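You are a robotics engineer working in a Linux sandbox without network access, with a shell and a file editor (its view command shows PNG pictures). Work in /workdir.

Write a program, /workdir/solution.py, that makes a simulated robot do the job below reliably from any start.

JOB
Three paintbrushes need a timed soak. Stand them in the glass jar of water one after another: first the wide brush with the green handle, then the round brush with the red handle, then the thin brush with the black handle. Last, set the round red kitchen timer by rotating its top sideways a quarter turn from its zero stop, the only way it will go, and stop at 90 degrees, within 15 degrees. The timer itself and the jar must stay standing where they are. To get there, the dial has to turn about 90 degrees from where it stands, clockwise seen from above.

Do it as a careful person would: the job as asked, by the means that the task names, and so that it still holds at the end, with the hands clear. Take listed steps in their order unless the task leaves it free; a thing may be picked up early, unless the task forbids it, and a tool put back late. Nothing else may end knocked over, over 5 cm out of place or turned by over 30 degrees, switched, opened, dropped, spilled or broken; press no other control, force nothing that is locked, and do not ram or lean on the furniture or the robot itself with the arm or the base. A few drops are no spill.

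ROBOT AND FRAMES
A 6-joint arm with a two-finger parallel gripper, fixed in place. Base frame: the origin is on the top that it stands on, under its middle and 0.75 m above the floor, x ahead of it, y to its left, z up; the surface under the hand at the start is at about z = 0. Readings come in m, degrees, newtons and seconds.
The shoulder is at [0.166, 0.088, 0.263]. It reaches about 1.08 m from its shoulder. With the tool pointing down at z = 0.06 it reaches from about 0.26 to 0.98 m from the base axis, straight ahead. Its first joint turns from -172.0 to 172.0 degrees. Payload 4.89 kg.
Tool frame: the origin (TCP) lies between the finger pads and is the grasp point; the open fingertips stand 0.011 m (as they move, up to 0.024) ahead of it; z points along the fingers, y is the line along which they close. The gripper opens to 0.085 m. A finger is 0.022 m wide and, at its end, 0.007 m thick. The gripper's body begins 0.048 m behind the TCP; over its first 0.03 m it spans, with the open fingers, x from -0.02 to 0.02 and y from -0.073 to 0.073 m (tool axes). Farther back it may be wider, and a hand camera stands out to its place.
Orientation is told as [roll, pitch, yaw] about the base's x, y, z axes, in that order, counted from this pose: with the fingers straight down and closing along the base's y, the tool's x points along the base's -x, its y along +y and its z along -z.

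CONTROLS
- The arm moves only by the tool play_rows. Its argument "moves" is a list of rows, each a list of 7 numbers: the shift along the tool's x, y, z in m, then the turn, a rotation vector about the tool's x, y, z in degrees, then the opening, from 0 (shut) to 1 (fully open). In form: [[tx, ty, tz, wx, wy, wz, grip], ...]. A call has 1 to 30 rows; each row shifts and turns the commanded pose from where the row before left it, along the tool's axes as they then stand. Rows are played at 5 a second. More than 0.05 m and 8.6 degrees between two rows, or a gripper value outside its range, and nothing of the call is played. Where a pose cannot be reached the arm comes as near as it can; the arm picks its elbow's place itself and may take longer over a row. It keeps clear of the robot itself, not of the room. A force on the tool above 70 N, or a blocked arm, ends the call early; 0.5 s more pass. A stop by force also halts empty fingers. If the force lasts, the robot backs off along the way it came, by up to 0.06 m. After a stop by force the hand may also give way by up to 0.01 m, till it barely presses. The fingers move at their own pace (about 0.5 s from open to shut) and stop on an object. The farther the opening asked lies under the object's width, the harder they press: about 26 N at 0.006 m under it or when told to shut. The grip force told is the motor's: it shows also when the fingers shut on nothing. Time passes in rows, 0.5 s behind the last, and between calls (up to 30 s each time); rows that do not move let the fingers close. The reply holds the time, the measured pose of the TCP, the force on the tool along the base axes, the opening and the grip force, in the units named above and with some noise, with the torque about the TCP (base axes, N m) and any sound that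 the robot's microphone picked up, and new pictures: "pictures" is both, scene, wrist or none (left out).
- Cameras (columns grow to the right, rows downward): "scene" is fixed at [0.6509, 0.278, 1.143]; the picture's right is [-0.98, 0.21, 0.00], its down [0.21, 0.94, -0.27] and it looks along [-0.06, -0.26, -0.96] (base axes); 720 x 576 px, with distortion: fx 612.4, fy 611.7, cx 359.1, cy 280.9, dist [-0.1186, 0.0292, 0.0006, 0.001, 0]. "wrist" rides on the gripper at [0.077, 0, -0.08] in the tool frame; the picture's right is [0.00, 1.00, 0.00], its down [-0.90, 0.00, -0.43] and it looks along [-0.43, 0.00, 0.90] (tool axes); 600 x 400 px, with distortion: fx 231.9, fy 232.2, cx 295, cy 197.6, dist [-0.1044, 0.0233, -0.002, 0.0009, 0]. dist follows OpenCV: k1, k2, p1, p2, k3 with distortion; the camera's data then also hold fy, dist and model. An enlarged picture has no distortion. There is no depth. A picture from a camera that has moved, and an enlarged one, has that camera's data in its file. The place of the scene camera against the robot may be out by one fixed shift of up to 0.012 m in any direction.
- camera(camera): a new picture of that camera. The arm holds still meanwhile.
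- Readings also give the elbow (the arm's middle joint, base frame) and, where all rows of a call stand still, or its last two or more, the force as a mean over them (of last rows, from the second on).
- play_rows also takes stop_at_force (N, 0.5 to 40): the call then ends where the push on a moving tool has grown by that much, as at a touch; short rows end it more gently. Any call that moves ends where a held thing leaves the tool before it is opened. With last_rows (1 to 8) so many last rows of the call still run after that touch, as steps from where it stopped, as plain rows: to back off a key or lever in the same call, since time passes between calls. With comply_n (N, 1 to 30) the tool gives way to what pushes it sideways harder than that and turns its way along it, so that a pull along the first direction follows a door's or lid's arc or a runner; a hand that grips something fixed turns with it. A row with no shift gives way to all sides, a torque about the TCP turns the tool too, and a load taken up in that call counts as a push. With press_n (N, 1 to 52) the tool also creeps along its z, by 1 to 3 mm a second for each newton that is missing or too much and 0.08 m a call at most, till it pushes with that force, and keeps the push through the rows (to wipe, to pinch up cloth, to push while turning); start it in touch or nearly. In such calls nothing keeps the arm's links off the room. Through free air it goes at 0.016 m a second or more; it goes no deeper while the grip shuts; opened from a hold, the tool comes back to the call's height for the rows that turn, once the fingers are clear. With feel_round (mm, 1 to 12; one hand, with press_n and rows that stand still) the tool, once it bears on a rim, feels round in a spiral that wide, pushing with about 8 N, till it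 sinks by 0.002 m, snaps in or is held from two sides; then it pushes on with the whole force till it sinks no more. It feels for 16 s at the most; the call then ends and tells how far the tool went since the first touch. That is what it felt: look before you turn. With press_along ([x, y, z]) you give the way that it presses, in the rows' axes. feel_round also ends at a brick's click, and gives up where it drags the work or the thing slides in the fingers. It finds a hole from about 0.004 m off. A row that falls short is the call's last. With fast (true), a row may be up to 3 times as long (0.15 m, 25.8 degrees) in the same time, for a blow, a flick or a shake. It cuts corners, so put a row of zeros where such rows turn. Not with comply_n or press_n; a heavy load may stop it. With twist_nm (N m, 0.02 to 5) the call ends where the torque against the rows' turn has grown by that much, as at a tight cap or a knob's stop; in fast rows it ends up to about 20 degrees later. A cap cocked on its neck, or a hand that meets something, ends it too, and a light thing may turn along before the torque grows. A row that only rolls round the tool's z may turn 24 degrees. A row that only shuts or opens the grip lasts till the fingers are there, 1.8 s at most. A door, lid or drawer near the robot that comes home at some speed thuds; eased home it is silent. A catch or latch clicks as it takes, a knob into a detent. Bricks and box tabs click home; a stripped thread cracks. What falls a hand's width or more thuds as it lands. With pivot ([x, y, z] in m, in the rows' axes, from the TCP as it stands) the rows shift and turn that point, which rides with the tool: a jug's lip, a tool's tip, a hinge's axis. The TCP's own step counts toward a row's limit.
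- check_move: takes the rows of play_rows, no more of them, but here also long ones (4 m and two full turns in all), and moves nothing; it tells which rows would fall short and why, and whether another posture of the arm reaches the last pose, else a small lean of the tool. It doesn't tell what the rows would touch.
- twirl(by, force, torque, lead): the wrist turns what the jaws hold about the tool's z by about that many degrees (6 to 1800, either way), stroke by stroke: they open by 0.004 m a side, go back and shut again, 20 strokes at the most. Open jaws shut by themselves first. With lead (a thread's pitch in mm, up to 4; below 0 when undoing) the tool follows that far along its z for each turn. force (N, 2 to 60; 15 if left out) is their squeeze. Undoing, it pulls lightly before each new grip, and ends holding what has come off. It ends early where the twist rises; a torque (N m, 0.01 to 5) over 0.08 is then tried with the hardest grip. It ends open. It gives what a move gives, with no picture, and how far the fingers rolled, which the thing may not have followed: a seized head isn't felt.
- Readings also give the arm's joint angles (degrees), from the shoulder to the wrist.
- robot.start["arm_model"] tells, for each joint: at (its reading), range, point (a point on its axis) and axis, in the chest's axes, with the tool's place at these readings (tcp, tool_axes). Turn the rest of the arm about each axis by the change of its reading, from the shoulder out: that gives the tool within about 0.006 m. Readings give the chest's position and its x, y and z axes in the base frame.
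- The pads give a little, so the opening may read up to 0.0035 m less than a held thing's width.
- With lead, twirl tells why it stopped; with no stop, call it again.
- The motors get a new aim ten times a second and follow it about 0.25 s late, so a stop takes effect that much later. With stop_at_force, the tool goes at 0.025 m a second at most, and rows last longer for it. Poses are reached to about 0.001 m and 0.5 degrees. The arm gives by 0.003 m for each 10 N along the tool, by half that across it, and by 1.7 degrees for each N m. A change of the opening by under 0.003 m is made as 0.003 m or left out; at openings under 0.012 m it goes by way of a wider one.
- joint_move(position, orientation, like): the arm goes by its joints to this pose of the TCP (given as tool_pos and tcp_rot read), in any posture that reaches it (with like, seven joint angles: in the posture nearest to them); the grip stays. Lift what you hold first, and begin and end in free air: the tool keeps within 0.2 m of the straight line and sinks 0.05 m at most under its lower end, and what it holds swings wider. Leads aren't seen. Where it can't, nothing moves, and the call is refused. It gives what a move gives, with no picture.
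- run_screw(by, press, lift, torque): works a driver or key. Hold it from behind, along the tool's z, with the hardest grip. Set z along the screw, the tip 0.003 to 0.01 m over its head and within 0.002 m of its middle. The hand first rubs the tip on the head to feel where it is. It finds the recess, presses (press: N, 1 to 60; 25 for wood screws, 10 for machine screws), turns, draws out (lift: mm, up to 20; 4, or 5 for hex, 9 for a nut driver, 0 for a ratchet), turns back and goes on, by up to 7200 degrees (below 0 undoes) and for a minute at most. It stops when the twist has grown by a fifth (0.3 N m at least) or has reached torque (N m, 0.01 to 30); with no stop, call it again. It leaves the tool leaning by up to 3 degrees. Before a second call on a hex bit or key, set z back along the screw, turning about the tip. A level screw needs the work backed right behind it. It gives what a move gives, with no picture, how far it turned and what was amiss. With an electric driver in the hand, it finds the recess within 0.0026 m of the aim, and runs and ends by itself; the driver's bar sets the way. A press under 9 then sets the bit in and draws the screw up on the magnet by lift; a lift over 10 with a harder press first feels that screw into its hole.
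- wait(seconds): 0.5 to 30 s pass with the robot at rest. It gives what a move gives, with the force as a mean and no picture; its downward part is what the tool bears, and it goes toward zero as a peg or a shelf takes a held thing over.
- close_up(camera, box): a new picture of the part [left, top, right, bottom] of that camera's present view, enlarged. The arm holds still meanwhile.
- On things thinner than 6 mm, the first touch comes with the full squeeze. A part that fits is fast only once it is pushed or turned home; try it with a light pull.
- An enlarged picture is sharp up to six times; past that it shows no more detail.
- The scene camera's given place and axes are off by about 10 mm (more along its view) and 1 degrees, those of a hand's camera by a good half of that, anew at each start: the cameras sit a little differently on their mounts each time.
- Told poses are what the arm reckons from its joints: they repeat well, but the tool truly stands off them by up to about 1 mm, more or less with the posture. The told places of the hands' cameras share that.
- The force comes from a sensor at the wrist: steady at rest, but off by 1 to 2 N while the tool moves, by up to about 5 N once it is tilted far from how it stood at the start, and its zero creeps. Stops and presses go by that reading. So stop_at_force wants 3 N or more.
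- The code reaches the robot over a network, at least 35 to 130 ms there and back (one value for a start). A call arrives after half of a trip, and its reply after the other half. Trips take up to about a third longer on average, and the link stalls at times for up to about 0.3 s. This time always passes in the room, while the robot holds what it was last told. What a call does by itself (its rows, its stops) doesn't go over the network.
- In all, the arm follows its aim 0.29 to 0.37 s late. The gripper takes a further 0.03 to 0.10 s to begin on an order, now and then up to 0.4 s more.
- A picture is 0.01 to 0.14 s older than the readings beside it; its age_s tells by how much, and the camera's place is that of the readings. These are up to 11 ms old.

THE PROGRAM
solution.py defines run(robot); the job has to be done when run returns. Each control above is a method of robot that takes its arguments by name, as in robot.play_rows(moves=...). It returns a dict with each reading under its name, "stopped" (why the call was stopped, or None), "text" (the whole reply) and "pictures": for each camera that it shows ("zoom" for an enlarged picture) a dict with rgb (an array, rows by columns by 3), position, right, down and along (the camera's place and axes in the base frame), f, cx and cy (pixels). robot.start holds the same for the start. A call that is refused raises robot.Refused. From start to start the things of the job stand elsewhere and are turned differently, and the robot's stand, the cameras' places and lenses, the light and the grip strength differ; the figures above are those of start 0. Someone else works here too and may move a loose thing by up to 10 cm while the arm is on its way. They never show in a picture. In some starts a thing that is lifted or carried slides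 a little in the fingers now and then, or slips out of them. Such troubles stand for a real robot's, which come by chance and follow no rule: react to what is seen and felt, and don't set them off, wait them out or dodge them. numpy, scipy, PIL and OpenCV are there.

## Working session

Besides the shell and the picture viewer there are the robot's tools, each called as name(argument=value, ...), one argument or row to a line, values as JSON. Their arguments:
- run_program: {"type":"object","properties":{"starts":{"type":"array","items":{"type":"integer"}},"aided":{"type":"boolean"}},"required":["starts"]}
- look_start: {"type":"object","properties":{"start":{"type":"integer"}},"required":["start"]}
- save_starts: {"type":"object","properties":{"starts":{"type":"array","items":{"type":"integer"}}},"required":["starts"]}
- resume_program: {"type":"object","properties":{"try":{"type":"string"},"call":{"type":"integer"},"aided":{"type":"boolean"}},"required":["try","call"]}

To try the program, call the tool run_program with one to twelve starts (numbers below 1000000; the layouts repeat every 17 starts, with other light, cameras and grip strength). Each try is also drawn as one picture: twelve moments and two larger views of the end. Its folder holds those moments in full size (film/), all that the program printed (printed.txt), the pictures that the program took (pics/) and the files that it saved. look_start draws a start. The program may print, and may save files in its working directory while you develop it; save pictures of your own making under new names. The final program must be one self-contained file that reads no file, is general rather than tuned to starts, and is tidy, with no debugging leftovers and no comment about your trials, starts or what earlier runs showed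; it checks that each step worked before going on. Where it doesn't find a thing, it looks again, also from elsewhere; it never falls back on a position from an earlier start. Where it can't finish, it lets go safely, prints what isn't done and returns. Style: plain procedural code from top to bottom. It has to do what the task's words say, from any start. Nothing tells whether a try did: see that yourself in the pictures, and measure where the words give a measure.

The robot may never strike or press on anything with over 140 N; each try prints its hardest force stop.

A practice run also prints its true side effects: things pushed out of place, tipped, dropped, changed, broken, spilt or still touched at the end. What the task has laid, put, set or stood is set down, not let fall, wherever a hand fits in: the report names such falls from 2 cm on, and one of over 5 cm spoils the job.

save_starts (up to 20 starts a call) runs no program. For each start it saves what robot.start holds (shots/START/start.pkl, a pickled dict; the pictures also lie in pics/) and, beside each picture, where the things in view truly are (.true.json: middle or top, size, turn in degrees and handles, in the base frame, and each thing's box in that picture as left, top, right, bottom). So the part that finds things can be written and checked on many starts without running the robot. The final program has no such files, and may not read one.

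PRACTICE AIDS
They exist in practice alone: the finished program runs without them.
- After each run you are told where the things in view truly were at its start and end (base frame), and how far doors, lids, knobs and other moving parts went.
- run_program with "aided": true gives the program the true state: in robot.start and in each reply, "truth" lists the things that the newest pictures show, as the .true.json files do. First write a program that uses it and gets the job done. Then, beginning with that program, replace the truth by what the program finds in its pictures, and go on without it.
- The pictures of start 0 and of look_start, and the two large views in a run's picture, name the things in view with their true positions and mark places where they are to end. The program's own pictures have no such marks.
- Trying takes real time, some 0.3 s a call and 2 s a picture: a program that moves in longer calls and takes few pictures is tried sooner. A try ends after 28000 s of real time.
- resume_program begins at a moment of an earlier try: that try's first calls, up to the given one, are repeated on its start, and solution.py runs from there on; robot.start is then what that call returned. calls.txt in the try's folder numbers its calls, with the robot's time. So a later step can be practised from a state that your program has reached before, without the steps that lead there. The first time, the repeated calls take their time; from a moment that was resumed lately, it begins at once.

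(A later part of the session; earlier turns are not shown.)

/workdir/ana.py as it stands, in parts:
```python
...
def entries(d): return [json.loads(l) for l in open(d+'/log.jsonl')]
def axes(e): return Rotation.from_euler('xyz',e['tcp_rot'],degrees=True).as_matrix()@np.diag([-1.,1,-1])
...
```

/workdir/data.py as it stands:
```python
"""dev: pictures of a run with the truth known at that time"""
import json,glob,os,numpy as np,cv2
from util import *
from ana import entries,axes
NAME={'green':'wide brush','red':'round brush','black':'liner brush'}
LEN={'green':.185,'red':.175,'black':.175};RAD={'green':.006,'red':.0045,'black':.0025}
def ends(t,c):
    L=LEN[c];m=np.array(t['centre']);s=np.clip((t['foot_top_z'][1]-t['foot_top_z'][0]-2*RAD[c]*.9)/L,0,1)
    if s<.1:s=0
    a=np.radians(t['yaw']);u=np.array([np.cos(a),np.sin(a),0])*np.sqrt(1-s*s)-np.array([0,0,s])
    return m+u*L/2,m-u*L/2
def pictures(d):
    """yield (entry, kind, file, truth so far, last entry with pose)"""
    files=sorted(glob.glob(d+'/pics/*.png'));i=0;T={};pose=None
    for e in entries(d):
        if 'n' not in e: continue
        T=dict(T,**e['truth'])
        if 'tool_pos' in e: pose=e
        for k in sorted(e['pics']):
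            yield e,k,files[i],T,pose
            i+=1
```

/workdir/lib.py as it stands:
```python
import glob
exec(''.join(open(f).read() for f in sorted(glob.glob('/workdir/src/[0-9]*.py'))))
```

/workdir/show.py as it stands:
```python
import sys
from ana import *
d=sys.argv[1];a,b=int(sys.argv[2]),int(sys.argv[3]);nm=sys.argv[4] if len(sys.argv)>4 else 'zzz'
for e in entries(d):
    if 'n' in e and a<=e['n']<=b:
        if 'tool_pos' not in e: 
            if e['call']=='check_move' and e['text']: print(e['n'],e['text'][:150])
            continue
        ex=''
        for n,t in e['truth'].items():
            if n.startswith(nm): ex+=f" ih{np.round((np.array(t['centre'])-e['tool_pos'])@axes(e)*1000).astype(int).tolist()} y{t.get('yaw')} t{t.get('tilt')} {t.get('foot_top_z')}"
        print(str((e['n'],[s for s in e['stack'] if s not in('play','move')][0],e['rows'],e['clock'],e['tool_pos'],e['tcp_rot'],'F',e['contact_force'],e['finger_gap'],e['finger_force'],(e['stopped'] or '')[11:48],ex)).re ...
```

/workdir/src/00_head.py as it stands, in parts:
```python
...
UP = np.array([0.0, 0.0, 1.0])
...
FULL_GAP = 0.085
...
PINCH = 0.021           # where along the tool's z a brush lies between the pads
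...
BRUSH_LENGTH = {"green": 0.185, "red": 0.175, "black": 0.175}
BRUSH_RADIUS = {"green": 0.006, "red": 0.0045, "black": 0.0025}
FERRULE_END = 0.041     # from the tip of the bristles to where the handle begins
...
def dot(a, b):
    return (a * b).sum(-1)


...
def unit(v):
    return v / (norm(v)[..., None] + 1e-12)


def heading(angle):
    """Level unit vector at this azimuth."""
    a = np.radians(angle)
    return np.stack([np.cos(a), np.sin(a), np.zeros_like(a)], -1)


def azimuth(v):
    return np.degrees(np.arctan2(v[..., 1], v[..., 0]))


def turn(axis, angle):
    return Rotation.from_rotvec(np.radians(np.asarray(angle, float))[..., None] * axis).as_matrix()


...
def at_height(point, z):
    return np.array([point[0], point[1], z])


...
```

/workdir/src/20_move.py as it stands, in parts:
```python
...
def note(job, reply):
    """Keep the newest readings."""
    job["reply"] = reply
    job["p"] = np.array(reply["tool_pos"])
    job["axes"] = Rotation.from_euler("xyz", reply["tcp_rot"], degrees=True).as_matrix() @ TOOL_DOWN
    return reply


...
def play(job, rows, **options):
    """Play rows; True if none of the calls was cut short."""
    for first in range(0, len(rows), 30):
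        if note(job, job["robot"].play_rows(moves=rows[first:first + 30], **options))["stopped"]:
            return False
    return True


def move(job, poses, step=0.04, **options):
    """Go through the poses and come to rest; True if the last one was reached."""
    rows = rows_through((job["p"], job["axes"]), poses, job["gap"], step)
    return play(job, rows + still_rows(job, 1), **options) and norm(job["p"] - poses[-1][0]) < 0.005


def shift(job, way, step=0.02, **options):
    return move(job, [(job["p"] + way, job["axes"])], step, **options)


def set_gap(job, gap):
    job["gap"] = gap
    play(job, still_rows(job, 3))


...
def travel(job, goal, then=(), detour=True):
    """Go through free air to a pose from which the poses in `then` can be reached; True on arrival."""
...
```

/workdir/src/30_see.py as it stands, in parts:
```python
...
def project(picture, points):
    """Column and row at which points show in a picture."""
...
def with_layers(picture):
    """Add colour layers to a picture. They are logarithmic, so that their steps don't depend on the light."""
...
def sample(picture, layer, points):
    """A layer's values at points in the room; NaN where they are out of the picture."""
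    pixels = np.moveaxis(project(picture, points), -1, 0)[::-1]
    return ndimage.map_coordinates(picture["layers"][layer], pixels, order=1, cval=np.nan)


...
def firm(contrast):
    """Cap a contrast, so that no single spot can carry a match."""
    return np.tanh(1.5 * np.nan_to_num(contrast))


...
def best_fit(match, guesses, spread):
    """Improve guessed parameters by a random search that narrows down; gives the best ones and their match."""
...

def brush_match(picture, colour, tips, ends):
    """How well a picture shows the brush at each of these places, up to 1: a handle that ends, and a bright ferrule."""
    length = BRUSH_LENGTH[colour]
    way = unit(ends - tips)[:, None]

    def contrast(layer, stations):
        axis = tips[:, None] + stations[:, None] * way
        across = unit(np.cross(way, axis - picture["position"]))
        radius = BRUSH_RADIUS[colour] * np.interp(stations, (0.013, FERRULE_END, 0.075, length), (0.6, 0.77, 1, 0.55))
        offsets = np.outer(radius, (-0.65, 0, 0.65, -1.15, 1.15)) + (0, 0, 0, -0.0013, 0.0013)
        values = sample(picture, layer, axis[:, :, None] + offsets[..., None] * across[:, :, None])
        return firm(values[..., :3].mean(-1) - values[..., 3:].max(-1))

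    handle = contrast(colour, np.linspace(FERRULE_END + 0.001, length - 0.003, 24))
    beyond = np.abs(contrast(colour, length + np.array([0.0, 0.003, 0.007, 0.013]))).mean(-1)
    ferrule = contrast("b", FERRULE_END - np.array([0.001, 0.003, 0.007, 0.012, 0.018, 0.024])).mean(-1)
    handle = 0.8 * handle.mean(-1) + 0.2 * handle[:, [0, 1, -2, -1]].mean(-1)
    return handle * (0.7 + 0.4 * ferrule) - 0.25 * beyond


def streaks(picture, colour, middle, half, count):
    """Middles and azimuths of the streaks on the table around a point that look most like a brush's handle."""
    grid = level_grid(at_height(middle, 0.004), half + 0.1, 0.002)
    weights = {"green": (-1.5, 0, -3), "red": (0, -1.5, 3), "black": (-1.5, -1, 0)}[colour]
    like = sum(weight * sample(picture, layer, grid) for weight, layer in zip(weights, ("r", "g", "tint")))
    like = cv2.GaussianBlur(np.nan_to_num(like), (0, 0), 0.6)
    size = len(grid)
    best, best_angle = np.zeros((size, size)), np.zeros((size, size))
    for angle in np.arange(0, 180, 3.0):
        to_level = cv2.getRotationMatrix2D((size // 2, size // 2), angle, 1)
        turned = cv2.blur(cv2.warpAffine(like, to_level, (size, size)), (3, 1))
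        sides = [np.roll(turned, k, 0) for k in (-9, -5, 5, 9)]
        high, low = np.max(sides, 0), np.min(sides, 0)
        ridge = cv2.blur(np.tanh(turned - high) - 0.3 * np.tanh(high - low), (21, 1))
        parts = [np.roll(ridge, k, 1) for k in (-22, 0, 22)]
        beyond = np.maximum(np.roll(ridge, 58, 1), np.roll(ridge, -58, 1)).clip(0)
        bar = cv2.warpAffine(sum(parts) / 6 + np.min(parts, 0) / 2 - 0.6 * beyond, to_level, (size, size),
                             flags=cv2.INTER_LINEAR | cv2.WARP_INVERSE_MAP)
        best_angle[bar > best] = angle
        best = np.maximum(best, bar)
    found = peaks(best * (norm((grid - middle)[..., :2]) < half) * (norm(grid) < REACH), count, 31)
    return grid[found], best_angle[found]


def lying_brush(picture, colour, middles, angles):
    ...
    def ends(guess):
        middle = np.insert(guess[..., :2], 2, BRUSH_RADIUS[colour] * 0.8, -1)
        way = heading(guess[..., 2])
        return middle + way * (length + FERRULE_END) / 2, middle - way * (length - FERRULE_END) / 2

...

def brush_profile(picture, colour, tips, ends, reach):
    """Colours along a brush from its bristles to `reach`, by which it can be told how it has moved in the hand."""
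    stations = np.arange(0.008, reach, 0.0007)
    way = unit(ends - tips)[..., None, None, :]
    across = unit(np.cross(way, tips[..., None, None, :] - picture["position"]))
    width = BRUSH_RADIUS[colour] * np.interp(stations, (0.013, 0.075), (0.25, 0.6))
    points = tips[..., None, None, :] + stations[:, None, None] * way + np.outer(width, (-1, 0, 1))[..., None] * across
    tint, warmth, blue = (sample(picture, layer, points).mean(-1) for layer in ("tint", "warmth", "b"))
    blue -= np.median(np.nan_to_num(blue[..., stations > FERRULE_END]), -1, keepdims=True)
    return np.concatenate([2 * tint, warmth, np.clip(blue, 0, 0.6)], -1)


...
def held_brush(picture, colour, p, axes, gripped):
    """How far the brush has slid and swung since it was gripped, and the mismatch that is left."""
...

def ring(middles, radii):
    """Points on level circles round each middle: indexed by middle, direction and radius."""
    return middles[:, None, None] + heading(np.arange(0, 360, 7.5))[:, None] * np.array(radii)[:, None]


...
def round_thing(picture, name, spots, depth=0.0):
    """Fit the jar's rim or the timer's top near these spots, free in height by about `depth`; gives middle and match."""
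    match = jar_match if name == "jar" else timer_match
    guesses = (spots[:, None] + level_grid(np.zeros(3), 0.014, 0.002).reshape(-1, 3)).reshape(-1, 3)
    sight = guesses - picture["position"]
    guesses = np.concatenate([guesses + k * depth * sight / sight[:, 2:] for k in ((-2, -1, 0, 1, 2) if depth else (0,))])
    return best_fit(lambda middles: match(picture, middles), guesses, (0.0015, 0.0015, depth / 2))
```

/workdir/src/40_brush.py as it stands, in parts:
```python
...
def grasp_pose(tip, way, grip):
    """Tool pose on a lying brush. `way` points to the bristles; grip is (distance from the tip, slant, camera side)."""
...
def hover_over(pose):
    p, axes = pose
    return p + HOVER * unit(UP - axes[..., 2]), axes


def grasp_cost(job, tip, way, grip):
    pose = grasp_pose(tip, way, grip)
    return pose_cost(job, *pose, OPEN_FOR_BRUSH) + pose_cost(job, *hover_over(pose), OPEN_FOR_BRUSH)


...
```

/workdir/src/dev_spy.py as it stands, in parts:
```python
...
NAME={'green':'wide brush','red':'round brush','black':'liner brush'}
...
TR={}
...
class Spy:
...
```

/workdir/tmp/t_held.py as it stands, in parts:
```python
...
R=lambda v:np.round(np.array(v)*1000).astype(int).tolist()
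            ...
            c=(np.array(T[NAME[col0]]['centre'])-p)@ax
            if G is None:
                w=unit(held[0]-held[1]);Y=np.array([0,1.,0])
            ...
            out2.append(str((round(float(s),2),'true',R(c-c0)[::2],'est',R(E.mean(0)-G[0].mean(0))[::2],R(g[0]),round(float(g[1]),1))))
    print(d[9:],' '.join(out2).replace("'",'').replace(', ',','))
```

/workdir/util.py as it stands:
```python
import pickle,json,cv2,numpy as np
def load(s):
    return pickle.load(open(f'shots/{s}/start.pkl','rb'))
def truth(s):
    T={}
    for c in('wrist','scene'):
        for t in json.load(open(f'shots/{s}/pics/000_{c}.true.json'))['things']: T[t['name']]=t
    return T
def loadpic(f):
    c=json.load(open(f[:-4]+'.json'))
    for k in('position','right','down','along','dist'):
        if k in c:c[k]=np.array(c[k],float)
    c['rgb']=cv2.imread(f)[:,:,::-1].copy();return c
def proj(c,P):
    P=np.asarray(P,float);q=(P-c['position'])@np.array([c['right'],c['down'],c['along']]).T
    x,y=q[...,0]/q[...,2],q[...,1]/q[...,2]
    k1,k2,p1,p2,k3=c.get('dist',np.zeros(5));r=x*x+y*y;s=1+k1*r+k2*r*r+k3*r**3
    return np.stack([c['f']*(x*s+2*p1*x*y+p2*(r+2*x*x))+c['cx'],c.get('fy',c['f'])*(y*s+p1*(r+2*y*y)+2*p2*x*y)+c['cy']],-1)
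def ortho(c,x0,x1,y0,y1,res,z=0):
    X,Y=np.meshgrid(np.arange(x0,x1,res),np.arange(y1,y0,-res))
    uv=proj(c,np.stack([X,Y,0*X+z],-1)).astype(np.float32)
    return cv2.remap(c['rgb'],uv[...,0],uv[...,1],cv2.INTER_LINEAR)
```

```bash
cd /workdir && python3 - <<'EOF'
s=open('src/30_see.py').read()
a=s.index('def brush_profile');b=s.index('def ring(')
s=s[:a]+'''def held_brush(picture, colour, p, axes, held):
    """Fit the brush in the hand, which may have slid out or swung down; gives its ends (tool axes) and the match."""
    way = unit(held[0] - held[1])
    reach = dot(held[0] - PINCH * UP, way)
    pivot = held[0] - reach * way
    shown = reach - 0.02 if colour == "black" else np.inf      # black doesn't show between the dark fingers

    def ends(guess):
        spin = turn(np.array([0.0, 1, 0]), -guess[..., 1])
        return [pivot + np.einsum("...ij,...j", spin, end - pivot + guess[..., :1] * way) + guess[..., [aside]] * (0, 1, 0)
                for end, aside in zip(held, (2, 3))]

    def match(guess):
        slide, swing = guess[:, 0], guess[:, 1]
        unlikely = (2 + 10 * (colour == "black")) * np.abs(slide) + np.abs(swing) / 1000 - np.minimum(swing, 0) / 40
        return brush_match(picture, colour, *(p + end @ axes.T for end in ends(guess)), shown) - unlikely

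    guesses = itertools.product(np.arange(-0.008, 0.03, 0.004), np.arange(0, 61, 2.0), *[(-0.002, 0, 0.002)] * 2)
    guess, score = best_fit(match, np.array(list(guesses)), (0.002, 1.5, 0.001, 0.001))
    return np.array(ends(guess)) * (1, 0, 1), score


'''+s[b:]
a=s.index('def brush_match');b=s.index('def streaks')
s=s[:a]+'''def brush_match(picture, colour, tips, ends, shown=np.inf):
    """How well a picture shows the brush at each of these places, up to 1: a handle that ends, and a bright ferrule.

    Only the part within `shown` of the tip is counted.
    """
    butt = BRUSH_LENGTH[colour] - 0.006
    way = unit(ends - tips)[:, None]

    def contrast(layer, stations):
        axis = tips[:, None] + stations[:, None] * way
        across = unit(np.cross(way, axis - picture["position"]))
        radius = BRUSH_RADIUS[colour] * np.interp(stations, (0.013, FERRULE_END, 0.075, butt), (0.6, 0.77, 1, 0.57))
        offsets = np.outer(radius, (-0.65, 0, 0.65, -1.15, 1.15)) + (0, 0, 0, -0.0013, 0.0013)
        values = sample(picture, layer, axis[:, :, None] + offsets[..., None] * across[:, :, None])
        return firm(values[..., :3].mean(-1) - values[..., 3:].max(-1))

    handle = contrast(colour, np.linspace(FERRULE_END + 0.001, min(butt - 0.001, shown), 24))
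    handle = 0.8 * handle.mean(-1) + 0.2 * handle[:, [0, 1, -2, -1]].mean(-1)
    ferrule = contrast("b", FERRULE_END - np.array([0.001, 0.003, 0.007, 0.012, 0.018, 0.024])).mean(-1)
    beyond = contrast(colour, FERRULE_END - np.array([0.001, 0.003, 0.007])).clip(0).mean(-1)
    if shown > butt:
        beyond += np.abs(contrast(colour, butt + np.array([0.001, 0.003, 0.007, 0.013]))).mean(-1)
    return handle * (0.7 + 0.4 * ferrule) - 0.2 * beyond


'''+s[b:]
s=s.replace("return middle + way * (length + FERRULE_END) / 2, middle - way * (length - FERRULE_END) / 2","return middle + way * (length / 2 + 0.018), middle - way * (length / 2 - 0.018)")
open('src/30_see.py','w').write(s)
s=open('tmp/t_held.py').read()
a=s.index("            if G is None:");b=s.index("    print(d[9:]")
s=s[:a]+'''            if k=='zoom' and col0!='black': continue
            E,s=held_brush(pic,col0,p,ax,held);an=lambda h:np.degrees(np.arctan2(*(h[0]-h[1])[[2,0]]))
            out2.append(str((col0[0],round(float(s),2),R(c-held.mean(0))[::2],R(E.mean(0)-held.mean(0))[::2],round(float(an(E)-an(held))))))
'''+s[b:]
open('tmp/t_held.py','w').write(s)
EOF
python3 tmp/t_held.py; python3 tmp/t_fine.py | grep -v 'jar err'; python3 tmp/t_stand.py | grep '\[\[('
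```

```text
start10 (g,0.73,[2,2],[2,4],2) (r,0.69,[1,-1],[3,4],3) (b,0.97,[1,-1],[0,0],1) (b,0.76,[1,-1],[0,0],0) (b,0.6,[1,0],[-36,20],61)
start15 (g,0.74,[2,0],[2,2],1) (r,0.67,[1,-1],[3,3],2) (b,0.94,[1,-1],[0,0],0) (b,0.59,[1,-2],[1,2],2) (b,0.77,[2,-1],[1,1],0)
start3 (g,0.74,[2,0],[3,2],0) (r,0.77,[1,0],[2,1],0) (b,0.89,[1,-1],[0,1],2) (b,0.81,[1,-1],[0,0],0) (b,0.61,[1,-1],[-15,17],33)
start4 (g,0.68,[1,0],[2,2],1) (r,0.67,[2,-1],[1,1],0) (b,0.93,[1,-1],[-1,1],2) (b,0.63,[1,-1],[0,0],1) (b,0.73,[2,-1],[0,0],0)
start5 (g,0.73,[0,0],[1,3],3) (r,0.76,[1,-1],[1,1],1) (b,0.86,[1,-1],[0,0],0) (b,0.82,[1,-1],[0,0],0) (b,0.52,[1,-1],[-11,9],20)
start7 (g,0.71,[-1,5],[0,7],7) (r,0.75,[0,-1],[0,0],0) (b,0.91,[0,-1],[-1,1],2) (b,0.67,[-1,-1],[-1,2],3) (b,0.54,[0,-1],[-1,3],5)
start10 green[0.89*, 0.01, 0.25] red[0.00, 0.87*, 0.15*] black[0.02, 0.09*, 0.83*] jar 0.69 timer 0.98
   [(green,[-1.4,-0.7],0.9,0.82),(green,[-0.1,0.7],1.5,0.76),(red,[-0.7,0.4],1.0,0.75),(black,[-0.7,-0.7],0.1,0.69),(timer,[1.8,0.6],0.86),(timer,[1.7,0.3],0.87)]
start15 green[0.86*, 0.01, 0.21] red[-0.02*, 0.76*, 0.20*] black[0.00, 0.10*, 0.80*] jar 0.34 timer 0.97
   [(green,[0.4,0.3],-0.7,0.88),(red,[2.3,-0.2],0.5,0.65),(black,[-1.6,0.7],-0.6,0.7),(black,[-0.4,0.3],-0.1,0.68),(timer,[2.7,-0.5],0.89)]
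start3 green[0.83*, 0.04*, 0.17] red[0.25, 0.89*, 0.19] black[0.03, 0.03, 0.69*] jar 0.46 timer 0.98
   [(green,[0.0,0.4],0.4,0.85),(green,[0.3,0.7],-0.7,0.86),(red,[-1.2,0.2],0.4,0.74),(red,[-1.3,0.5],0.5,0.74),(black,[-0.6,-0.0],0.6,0.66),(black,[-0.6,-0.3],-0.2,0.68),(timer,[1.9,0.7],0.97)]
start4 green[0.81*, 0.04*, 0.21] red[-0.01, 0.79*, 0.24] black[0.02*, 0.11*, 0.69*] jar 0.50 timer 0.96
   [(green,[-0.6,-0.8],0.1,0.78),(green,[0.9,0.6],0.3,0.79),(red,[-2.1,0.4],-0.0,0.76),(red,[-0.3,0.2],1.2,0.72),(black,[-0.1,0.1],1.4,0.47),(timer,[1.2,-0.2],0.85)]
start5 green[0.85*, 0.04, 0.30] red[0.00, 0.86*, 0.27*] black[0.04, 0.05*, 0.65*] jar 0.58 timer 0.98
   [(green,[1.1,-0.4],0.1,0.78),(red,[-2.7,1.0],-0.7,0.78),(red,[1.4,-0.5],-0.1,0.76),(black,[0.1,-0.3],-0.3,0.55),(timer,[5.0,-10.9],0.46),(timer,[0.3,10.4],0.45)]
start7 green[0.78*, 0.03*, 0.26] red[0.00, 0.78*, 0.22] black[-0.03*, 0.11*, 0.66*] jar 0.50 timer 0.96
   [(green,[-2.1,0.1],-0.5,0.68),(green,[-0.3,-0.5],-0.2,0.83),(red,[-0.7,0.9],0.8,0.71),(black,[-0.8,0.9],0.0,0.54),(timer,[2.8,0.8],0.94)]
   [[(0.58,[9,36]),0.28,0.09],[(0.56,[6,17]),(0.51,[2,1]),0.33],[(0.57,[6,17]),(0.52,[2,1]),(0.33,[2,4])]]
   [[(0.34,[10,39]),0.04,0.12],[(0.34,[10,41]),(0.41,[2,13]),0.11],[(0.33,[9,39]),(0.4,[9,45]),(0.41,[4,2])]]
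   [[(0.6,[4,14]),0.09,0.09],[(0.62,[2,2]),(0.57,[1,1]),0.35],[(0.61,[4,9]),(0.57,[1,1]),(0.38,[27,11])]]
   [[(0.34,[3,3]),0.04,0.13],[(0.32,[3,4]),(0.37,[1,20]),0.26],[(0.47,[6,2]),(0.38,[5,4]),(0.55,[6,7])]]
   [[(0.5,[3,2]),0.07,0.07],[(0.54,[3,1]),(0.47,[6,3]),0.36],[(0.53,[1,1]),(0.55,[4,17]),(0.31,[22,9])]]
   [[(0.53,[2,3]),0.23,0.07],[(0.47,[2,3]),(0.42,[3,11]),0.34],[(0.55,[4,2]),(0.42,[4,19]),(0.47,[14,48])]]
```

```bash
cd /workdir && python3 show.py runs/010_start15 74 79 liner; python3 show.py runs/010_start3 109 114 liner; python3 - <<'EOF'
from ana import *
for d,n in(('15',77),('3',112)):
    for e in entries('runs/010_start'+d):
        if e.get('n')==n: print(e['text'])
import glob
for d in sorted(glob.glob('runs/010_*')):
    E=[e for e in entries(d) if 'n' in e and 'tool_pos' in e]
    for a,e in zip(E,E[1:]):
        if e['stack'][2:4]==['set_gap','pick_up'] and e['finger_gap']<.02 or e['stack'][2:4]==['set_gap','pick_up'] and e['stopped']:
            print(d[9:],e['n'],'slant',round(np.degrees(np.arcsin(axes(e)[2,0]))),'z',a['tool_pos'][2],e['tool_pos'][2],'F',a['contact_force'],e['contact_force'],e['finger_gap'],e['finger_force'])
EOF
```

```text
(75,pick_up,4,98.7,[0.2379,-0.1654,0.0566],[-0.3,20.2,-67.8],F,[-0.1,0.9,-1.6],0.036,0.0,, ih[19,1,65] y-68.0 t1 [-0.001,0.006])
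(76,pick_up,14,102.1,[0.2359,-0.161,0.0252],[0.2,20.3,-68.1],F,[-0.1,-0.3,-0.1],0.036,0.1,row 14: the force on the tool changed, ih[25,0,34] y-68.0 t1 [-0.001,0.006])
(77,set_gap,3,103.1,[0.236,-0.1615,0.0263],[0.2,20.3,-68.1],F,[0.0,0.4,-0.4],0.0045,18.9,row 2: the force on the tool passed i, ih[25,0,34] y-69.0 t1 [-0.001,0.008])
(78,pick_up,6,105.0,[0.2408,-0.1733,0.1003],[0.2,20.3,-68.1],F,[-1.3,1.1,-1.1],0.0045,19.1,, ih[25,0,34] y-69.0 t1 [0.073,0.082])
(110,pick_up,4,178.2,[0.4554,-0.3658,0.0575],[-0.3,19.9,41.0],F,[-0.6,0.2,-0.4],0.0359,0.1,, ih[31,1,70] y-139.0 t1 [-0.001,0.006])
(111,pick_up,14,181.5,[0.451,-0.3685,0.0257],[0.0,20.2,41.2],F,[-0.2,0.2,0.2],0.0359,0.0,row 14: the force on the tool changed, ih[37,0,39] y-139.0 t1 [-0.001,0.006])
(112,set_gap,3,182.4,[0.4523,-0.3686,0.0296],[-0.1,20.1,41.1],F,[0.6,0.9,3.6],0.0,27.7,row 1: the force on the tool passed i, ih[37,-2,43] y-138.0 t51 [-0.002,0.007])
(113,pick_up,6,184.3,[0.462,-0.3595,0.1024],[0.0,20.2,41.1],F,[-0.6,0.1,-1.2],0.0,27.5,, ih[24,-2,116] y-138.0 t37 [-0.002,0.007])
stops so far: 1, the hardest at 70 N | stopped in row 2: the force on the tool passed its limit at 70 N (the readings are from after the stop); the commanded pose is now the measured one
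stops so far: 1, the hardest at 70 N | stopped in row 1: the force on the tool passed its limit at 70 N (the readings are from after the stop); the commanded pose is now the measured one
```

```bash
cd /workdir && python3 - <<'EOF'
from ana import *
import glob
for d in sorted(glob.glob('runs/010_*')):
    E=[e for e in entries(d) if 'n' in e and 'tool_pos' in e]
    for a,e in zip(E,E[1:]):
        if 'set_gap' in e['stack'] and 'pick_up' in e['stack'] and a['stopped'] and a['finger_gap']<.04:
            sl=np.degrees(np.arcsin(axes(e)[2,0]));s=np.radians(abs(sl))
            print(d[9:],e['n'],'slant',round(sl),'low',round(1000*(a['tool_pos'][2]-.024*np.cos(s)-.011*np.sin(s)),1),'dz',round(1000*(e['tool_pos'][2]-a['tool_pos'][2]),1),'Fz',a['contact_force'][2],e['contact_force'][2],e['finger_gap'],e['finger_force'],bool(e['stopped']))
EOF
```

```text
start10 22 slant 0 low -1.6 dz 1.6 Fz 0.7 2.7 0.0115 40.8 False
start10 39 slant 30 low -1.2 dz 1.2 Fz 0.3 2.1 0.009 40.6 False
start10 66 slant 30 low -1.2 dz 1.2 Fz -1.0 1.5 0.0064 39.7 False
start10 95 slant 30 low -1.4 dz 1.1 Fz 1.5 3.0 0.0035 36.5 False
start15 21 slant 30 low -1.2 dz 1.2 Fz 0.2 3.7 0.0088 22.3 False
start15 49 slant 30 low -1.1 dz 1.0 Fz 0.2 2.9 0.0065 21.4 False
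start15 77 slant 20 low -1.1 dz 1.1 Fz -0.1 -0.4 0.0045 18.9 True
start15 94 slant 30 low -0.9 dz 0.7 Fz 0.2 3.1 0.0035 17.7 False
start3 21 slant 0 low -0.8 dz 1.1 Fz 0.9 4.6 0.012 34.2 False
start3 39 slant 30 low -0.3 dz 1.3 Fz 1.0 3.3 0.0087 33.6 False
start3 67 slant 0 low -0.4 dz 1.0 Fz 1.2 2.9 0.0084 33.5 False
start3 83 slant 30 low -0.4 dz 1.1 Fz 0.9 2.5 0.0065 32.8 False
start3 112 slant 20 low -0.6 dz 3.9 Fz 0.2 3.6 0.0 27.7 True
start3 121 slant 25 low -0.8 dz 1.3 Fz -0.1 2.8 0.0036 29.3 False
start4 21 slant 0 low -0.5 dz 0.9 Fz 1.5 4.5 0.0117 29.8 False
start4 39 slant 30 low -0.9 dz 0.8 Fz 2.4 5.1 0.0087 30.3 False
start4 68 slant 10 low -0.5 dz 1.0 Fz 1.6 4.6 0.0087 30.0 False
start4 86 slant 30 low -0.8 dz 0.7 Fz 2.3 4.6 0.0063 28.7 False
start4 115 slant 30 low -0.9 dz 0.9 Fz 1.8 3.9 0.0036 25.4 False
start5 21 slant 30 low -0.9 dz 1.1 Fz 1.0 4.0 0.0088 35.7 False
start5 49 slant 10 low -1.2 dz 1.4 Fz 1.4 2.7 0.0088 36.2 False
start5 67 slant 30 low -1.0 dz 1.4 Fz 1.2 3.3 0.0064 35.4 False
start5 96 slant 30 low -1.0 dz 1.2 Fz 2.3 4.4 0.0035 31.2 False
start7 22 slant 0 low -1.2 dz 1.4 Fz 1.6 4.0 0.0115 23.2 False
start7 38 slant 30 low -1.0 dz 1.1 Fz 4.0 5.3 0.0087 22.8 False
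start7 65 slant 30 low -1.2 dz 1.0 Fz 0.0 2.2 0.0064 22.5 False
start7 93 slant 20 low -1.1 dz 1.2 Fz 0.5 3.0 0.0037 18.9 False
```

```bash
cd /workdir && cat > src/dev_exp1.py <<'EOF'


def bare_around(job,points): return np.full(points.shape[:-1],0.2)
def true_ends(colour):
    t=TR[NAME[colour]];L=BRUSH_LENGTH[colour];c=np.array(t['centre']);u=heading(t['yaw'])
    return c+u*L/2,c-u*L/2
def run(robot):
    robot=Spy(robot);rng=np.random.default_rng(1)
    job=dict(robot=robot,gap=FULL_GAP,held=None,standing={},lying={},places={'jar':at_height(TR['rinse jar']['centre'],0),'timer':at_height(TR['dial']['centre'],0)})
    note(job,robot.start);set_gap(job,.036)
    tip0,end0=true_ends('black');way=unit(tip0-end0)
    side=min((1,-1),key=lambda s:grasp_cost(job,tip0,way,(.128,20,s)))
    travel(job,hover_over(grasp_pose(tip0,way,(.128,20,side))))
    res={}
    for rep in range(5):
      for slant in(20,30):
        for how in 'ABCD':
            robot.camera(camera='wrist');tip,end=true_ends('black');way=unit(tip-end)
            p,axes=grasp_pose(tip,way,(.128,slant,side));p=p+rng.uniform(-.003,.003)*axes[:,1]
            job['gap']=.018 if how=='D' else .036
            move(job,[(p+.012*UP,axes)],.02)
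            move(job,[(p+.004*UP,axes),(p-.006*UP,axes)],.003,stop_at_force=3)
            G={'A':[0,0,0],'B':[.012,.012,0,0,0],'C':list(np.arange(.032,0,-.004))+[0,0],'D':[0,0,0]}[how]
            ok=play(job,[[0.]*6+[float(g)/FULL_GAP] for g in G]);job['gap']=0
            shift(job,.006*UP)
            res.setdefault((slant,how),[]).append(('' if ok else 'STOP')+'%.1f'%(1000*job['reply']['finger_gap']))
            shift(job,-.004*UP);set_gap(job,.03);shift(job,.015*UP)
    for k,v in res.items(): print(k,' '.join(v))
EOF
cat src/00_head.py src/10_arm.py src/20_move.py src/40_brush.py src/dev_spy.py src/dev_exp1.py > solution.py
```

```text
(no output)
```

run_program(
  starts=[3,10,7],
  aided=true,
)

```text
start 3: the program ran to its end; ended at 472 s after 323 calls; force stops 0; side effects: none; picture: runs/013_start3/film.png
truly, at the start (base frame, m): wide brush middle [0.311, -0.219, 0.006], turned -46.0 degrees; rinse jar middle [0.222, -0.296, 0.046], turned 135.0 degrees; round brush middle [0.656, -0.736, 0.004], turned 136.0 degrees; liner brush middle [0.415, -0.4, 0.002], turned -139.0 degrees; dial middle [0.45, -0.255, 0.048], turned to 0.0 degrees (shut 0.0, open 355.0); wheel head middle [0.131, -0.392, 0.039], turned to -0.0 degrees (shut 0.0, open 360.0); gesso pump middle [0.266, -0.703, 0.173], slid to -0.0 (shut 0.0, open 0.013); black-tipped pen cap middle [0.065, -0.498, 0.005], turned -51.0 degrees; black-tipped pen middle [0.102, -0.539, 0.005], turned -50.0 degrees; sponge middle [-0.028, -0.481, 0.016]; white paint pot lid middle [0.032, -0.633, 0.029], turned 135.0 degrees; yellow paint pot lid middle [-0.035, -0.594, 0.029], turned 135.0 degrees; practice canvas board middle [0.262, -0.523, 0.002], turned 139.0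 degrees; stirring stick middle [0.121, -0.628, 0.003], turned -42.0 degrees; white paint pot middle [0.032, -0.633, 0.016], turned 135.0 degrees; yellow paint pot middle [-0.035, -0.594, 0.016], turned 135.0 degrees
truly, at the end (base frame, m): wide brush middle [0.311, -0.219, 0.006], turned -46.0 degrees; rinse jar middle [0.222, -0.296, 0.046], turned 135.0 degrees; round brush middle [0.656, -0.736, 0.004], turned 136.0 degrees; liner brush middle [0.422, -0.421, 0.002], turned -132.0 degrees; dial middle [0.45, -0.255, 0.048], turned to 0.0 degrees (shut 0.0, open 355.0); practice canvas board middle [0.262, -0.523, 0.002], turned 139.0 degrees; gesso cup middle [0.431, -0.672, 0.021], turned 135.0 degrees; wheel head middle [0.131, -0.392, 0.039], turned to -0.0 degrees (shut 0.0, open 360.0); banding wheel middle [0.131, -0.392, 0.015], turned 135.0 degrees; mixing cup middle [0.364, -0.746, 0.021], turned 135.0 degrees; gesso bottle middle [0.258, -0.711, 0.07], turned 135.0 degrees; black-tipped pen middle [0.102, -0.539, 0.005], turned -50.0 degrees; gesso pump middle [0.266, -0.703, 0.173], slid to -0.0 (shut 0.0, open 0.013); black-tipped pen cap middle [0.065, -0.498, 0.005], turned -51.0 degrees; stirring stick middle [0.121, -0.628, 0.003], turned -42.0 degrees; paint rag middle [0.567, -0.804, 0.001], its own corners [[0.68, -0.786, 0.001], [0.547, -0.695, 0.003], [0.455, -0.821, 0.003], [0.585, -0.916, 0.001]], 100% lying open
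truly, parts that move: dial turns from 0 (shut) to 355 (open) degrees: 0 at the start, 0 to 0 on the way, 0 at the end; wheel head turns from 0 (shut) to 360 (open) degrees: -0 at the start, -0 to -0 on the way, -0 at the end; gesso pump slides from 0 (shut) to 13 (open) mm: -0 at the start, -0 to -0 on the way, -0 at the end
(20, 'A') 3.6 3.6 3.6 0.0 3.6
(20, 'B') 3.6 3.6 3.6 3.6 3.6
(20, 'C') 3.6 3.6 3.6 3.6 3.6
(20, 'D') 3.6 3.6 3.6 3.6 3.6
(30, 'A') 3.6 3.6 3.6 3.6 3.6
(30, 'B') 3.6 3.6 3.6 3.6 3.6
(30, 'C') 3.6 3.6 3.6 3.6 3.6
(30, 'D') 3.6 3.6 3.6 3.6 3.6

start 10: the program ran to its end; ended at 488 s after 323 calls; force stops 0; side effects: none; picture: runs/013_start10/film.png
truly, at the start (base frame, m): wide brush middle [0.749, -0.603, 0.006], turned 163.0 degrees; rinse jar middle [0.366, -0.246, 0.046], turned 102.0 degrees; round brush middle [0.59, -0.445, 0.004], turned 46.0 degrees; liner brush middle [0.5, -0.346, 0.002], turned 165.0 degrees; dial middle [0.256, -0.311, 0.048], turned to 0.0 degrees (shut 0.0, open 355.0); gesso pump middle [0.266, -0.703, 0.173], slid to -0.0 (shut 0.0, open 0.013); practice canvas board middle [0.262, -0.523, 0.002], turned 139.0 degrees; gesso cup middle [0.431, -0.672, 0.021], turned 135.0 degrees; kitchen timer middle [0.256, -0.311, 0.017], turned 117.0 degrees; gesso bottle middle [0.258, -0.711, 0.07], turned 135.0 degrees; mixing cup middle [0.364, -0.746, 0.021], turned 135.0 degrees; wheel head middle [0.131, -0.392, 0.039], turned to -0.0 degrees (shut 0.0, open 360.0)
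truly, at the end (base frame, m): wide brush middle [0.749, -0.603, 0.006], turned 163.0 degrees; rinse jar middle [0.366, -0.246, 0.046], turned 102.0 degrees; round brush middle [0.59, -0.445, 0.004], turned 46.0 degrees; liner brush middle [0.475, -0.387, 0.002], turned 168.0 degrees; dial middle [0.256, -0.311, 0.048], turned to 0.0 degrees (shut 0.0, open 355.0); kitchen timer middle [0.256, -0.311, 0.017], turned 117.0 degrees; gesso cup middle [0.431, -0.672, 0.021], turned 135.0 degrees; practice canvas board middle [0.262, -0.523, 0.002], turned 139.0 degrees; mixing cup middle [0.364, -0.746, 0.021], turned 135.0 degrees; wheel head middle [0.131, -0.392, 0.039], turned to -0.0 degrees (shut 0.0, open 360.0); paint rag middle [0.567, -0.804, 0.001], its own corners [[0.68, -0.786, 0.001], [0.547, -0.695, 0.003], [0.455, -0.821, 0.003], [0.585, -0.916, 0.001]], 100% lying open; gesso bottle middle [0.258, -0.711, 0.07], turned 135.0 degrees; gesso pump middle [0.266, -0.703, 0.173], slid to -0.0 (shut 0.0, open 0.013); black-tipped pen middle [0.102, -0.539, 0.005], turned -50.0 degrees
truly, parts that move: dial turns from 0 (shut) to 355 (open) degrees: 0 at the start, 0 to 0 on the way, 0 at the end; gesso pump slides from 0 (shut) to 13 (open) mm: -0 at the start, -0 to -0 on the way, -0 at the end; wheel head turns from 0 (shut) to 360 (open) degrees: -0 at the start, -0 to -0 on the way, -0 at the end
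(20, 'A') 3.5 0.0 3.5 3.5 3.5
(20, 'B') 3.5 3.5 3.5 3.5 3.5
(20, 'C') 0.0 3.5 3.5 3.5 3.5
(20, 'D') 3.5 0.0 3.5 3.5 3.5
(30, 'A') 3.5 3.5 3.5 3.5 3.5
(30, 'B') 3.5 3.5 3.5 3.5 3.5
(30, 'C') 3.5 3.5 3.5 3.5 3.5
(30, 'D') 3.5 3.5 0.0 3.5 3.5

start 7: the program ran to its end; ended at 448 s after 323 calls; force stops 0; side effects: none; picture: runs/013_start7/film.png
truly, at the start (base frame, m): wide brush middle [0.908, 0.01, 0.006], turned 138.0 degrees; rinse jar middle [0.392, -0.069, 0.046], turned 150.0 degrees; round brush middle [0.717, -0.141, 0.004], turned -6.0 degrees; liner brush middle [0.669, -0.051, 0.002], turned -2.0 degrees; dial middle [0.501, 0.029, 0.048], turned to 0.0 degrees (shut 0.0, open 355.0); gesso pump middle [0.635, -0.359, 0.173], slid to -0.0 (shut 0.0, open 0.013); gesso bottle middle [0.635, -0.37, 0.07], turned -180.0 degrees; blue paint pot lid middle [0.57, -0.48, 0.029], turned -180.0 degrees; stirring stick middle [0.48, -0.408, 0.003], turned 3.0 degrees; orange paint pot lid middle [0.495, -0.495, 0.029], turned -180.0 degrees; practice canvas board middle [0.505, -0.235, 0.002], turned -176.0 degrees; blue paint pot middle [0.57, -0.48, 0.016], turned -180.0 degrees; mixer cup middle [0.72, -0.52, 0.082], slid to -0.0 (shut 0.0, open 0.004); orange paint flip lid middle [0.554, -0.606, 0.099], turned to -0.0 degrees (shut 0.0, open 150.0); green paint flip lid middle [0.503, -0.603, 0.099], turned to -0.0 degrees (shut 0.0, open 150.0); black-tipped pen middle [0.403, -0.359, 0.005], turned -5.0 degrees
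truly, at the end (base frame, m): wide brush middle [0.908, 0.01, 0.006], turned 138.0 degrees; round brush middle [0.717, -0.141, 0.004], turned -6.0 degrees; liner brush middle [0.677, -0.07, 0.002], turned 4.0 degrees; dial middle [0.501, 0.029, 0.048], turned to 0.0 degrees (shut 0.0, open 355.0); kitchen timer middle [0.501, 0.029, 0.017], turned 130.0 degrees; gesso cup middle [0.73, -0.22, 0.021], turned -180.0 degrees; practice canvas board middle [0.505, -0.235, 0.002], turned -176.0 degrees; mixing cup middle [0.735, -0.32, 0.021], turned -180.0 degrees; gesso bottle middle [0.635, -0.37, 0.07], turned -180.0 degrees; gesso pump middle [0.635, -0.359, 0.173], slid to -0.0 (shut 0.0, open 0.013); paint rag middle [0.92, -0.217, 0.001], its own corners [[0.986, -0.125, 0.001], [0.828, -0.155, 0.003], [0.853, -0.309, 0.003], [1.011, -0.284, 0.001]], 100% lying open; wheel head middle [0.32, -0.235, 0.039], turned to -0.0 degrees (shut 0.0, open 360.0); black-tipped pen middle [0.403, -0.359, 0.005], turned -5.0 degrees; stirring stick middle [0.48, -0.408, 0.003], turned 3.0 degrees; black-tipped pen cap middle [0.348, -0.356, 0.005], turned -6.0 degrees; mixer power button middle [0.72, -0.468, 0.034], slid to -0.0 (shut 0.0, open 0.002)
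truly, parts that move: dial turns from 0 (shut) to 355 (open) degrees: 0 at the start, 0 to 0 on the way, 0 at the end; gesso pump slides from 0 (shut) to 13 (open) mm: -0 at the start, -0 to -0 on the way, -0 at the end; mixer cup slides from 0 (shut) to 4 (open) mm: -0 at the start, -0 to -0 on the way, -0 at the end; orange paint flip lid turns from 0 (shut) to 150 (open) degrees: -0 at the start, -0 to -0 on the way, -0 at the end; green paint flip lid turns from 0 (shut) to 150 (open) degrees: -0 at the start, -0 to -0 on the way, -0 at the end; wheel head turns from 0 (shut) to 360 (open) degrees: -0 at the start, -0 to -0 on the way, -0 at the end; mixer power button slides from 0 (shut) to 2 (open) mm: -0 at the start, -0 to -0 on the way, -0 at the end
(20, 'A') 3.7 3.7 3.7 3.7 3.7
(20, 'B') 3.7 3.7 3.7 3.7 3.7
(20, 'C') 3.7 3.7 3.7 3.7 3.7
(20, 'D') 3.7 3.7 3.7 3.7 3.7
(30, 'A') 3.7 3.7 3.7 3.7 3.7
(30, 'B') 3.7 3.7 3.7 3.7 3.7
(30, 'C') 3.7 3.7 3.7 3.7 3.7
(30, 'D') 3.7 3.7 3.7 3.7 3.7
```

```bash
cd /workdir && rm src/dev_exp1.py
cat > tmp/t_band.py <<'EOF'
import sys,time;sys.path.insert(0,'.')
from lib import *
import data,util,glob
rows=[]
for d in sorted(glob.glob('runs/010_*')):
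    if d.endswith('start5'): continue
    P=list(data.pictures(d));V=[];row=[]
    for i,(e,k,f,T,pose) in enumerate(P):
        ax=data.axes(pose);p=np.array(pose['tool_pos'])
        if 'look_at_jar' in e['stack'] and k=='zoom' and len(V)<2:
            pic=with_layers(util.loadpic(f));c=at_height(T['rinse jar']['centre'],.091)
            m,s=round_thing(pic,'jar',c[None],.008);V.append((c-m)@ax);off=np.mean(V,0)
    for e,k,f,T,pose in [p for p in P if p[1]=='zoom'][-2:]:
        ax=data.axes(pose);pic=util.loadpic(f);pic['position']=pic['position']+ax@off;c=at_height(T['dial']['centre'],0)
        a=azimuth(pic['position']-c)+np.arange(-70,70,.2);z=np.arange(.06,.015,-.0002)
        uv=project(pic,c+.031*heading(a)+z[:,None,None]*UP).astype(np.float32);im=cv2.remap(pic['rgb'],uv[...,0],uv[...,1],1)[:,:,::-1].copy()
        im[::25,:8]=255;im[:6,::50]=255;row.append(im)
    rows.append(np.hstack(row))
cv2.imwrite('tmp/a.png',np.vstack(rows))
EOF
python3 tmp/t_band.py
```

```text
(no output)
```

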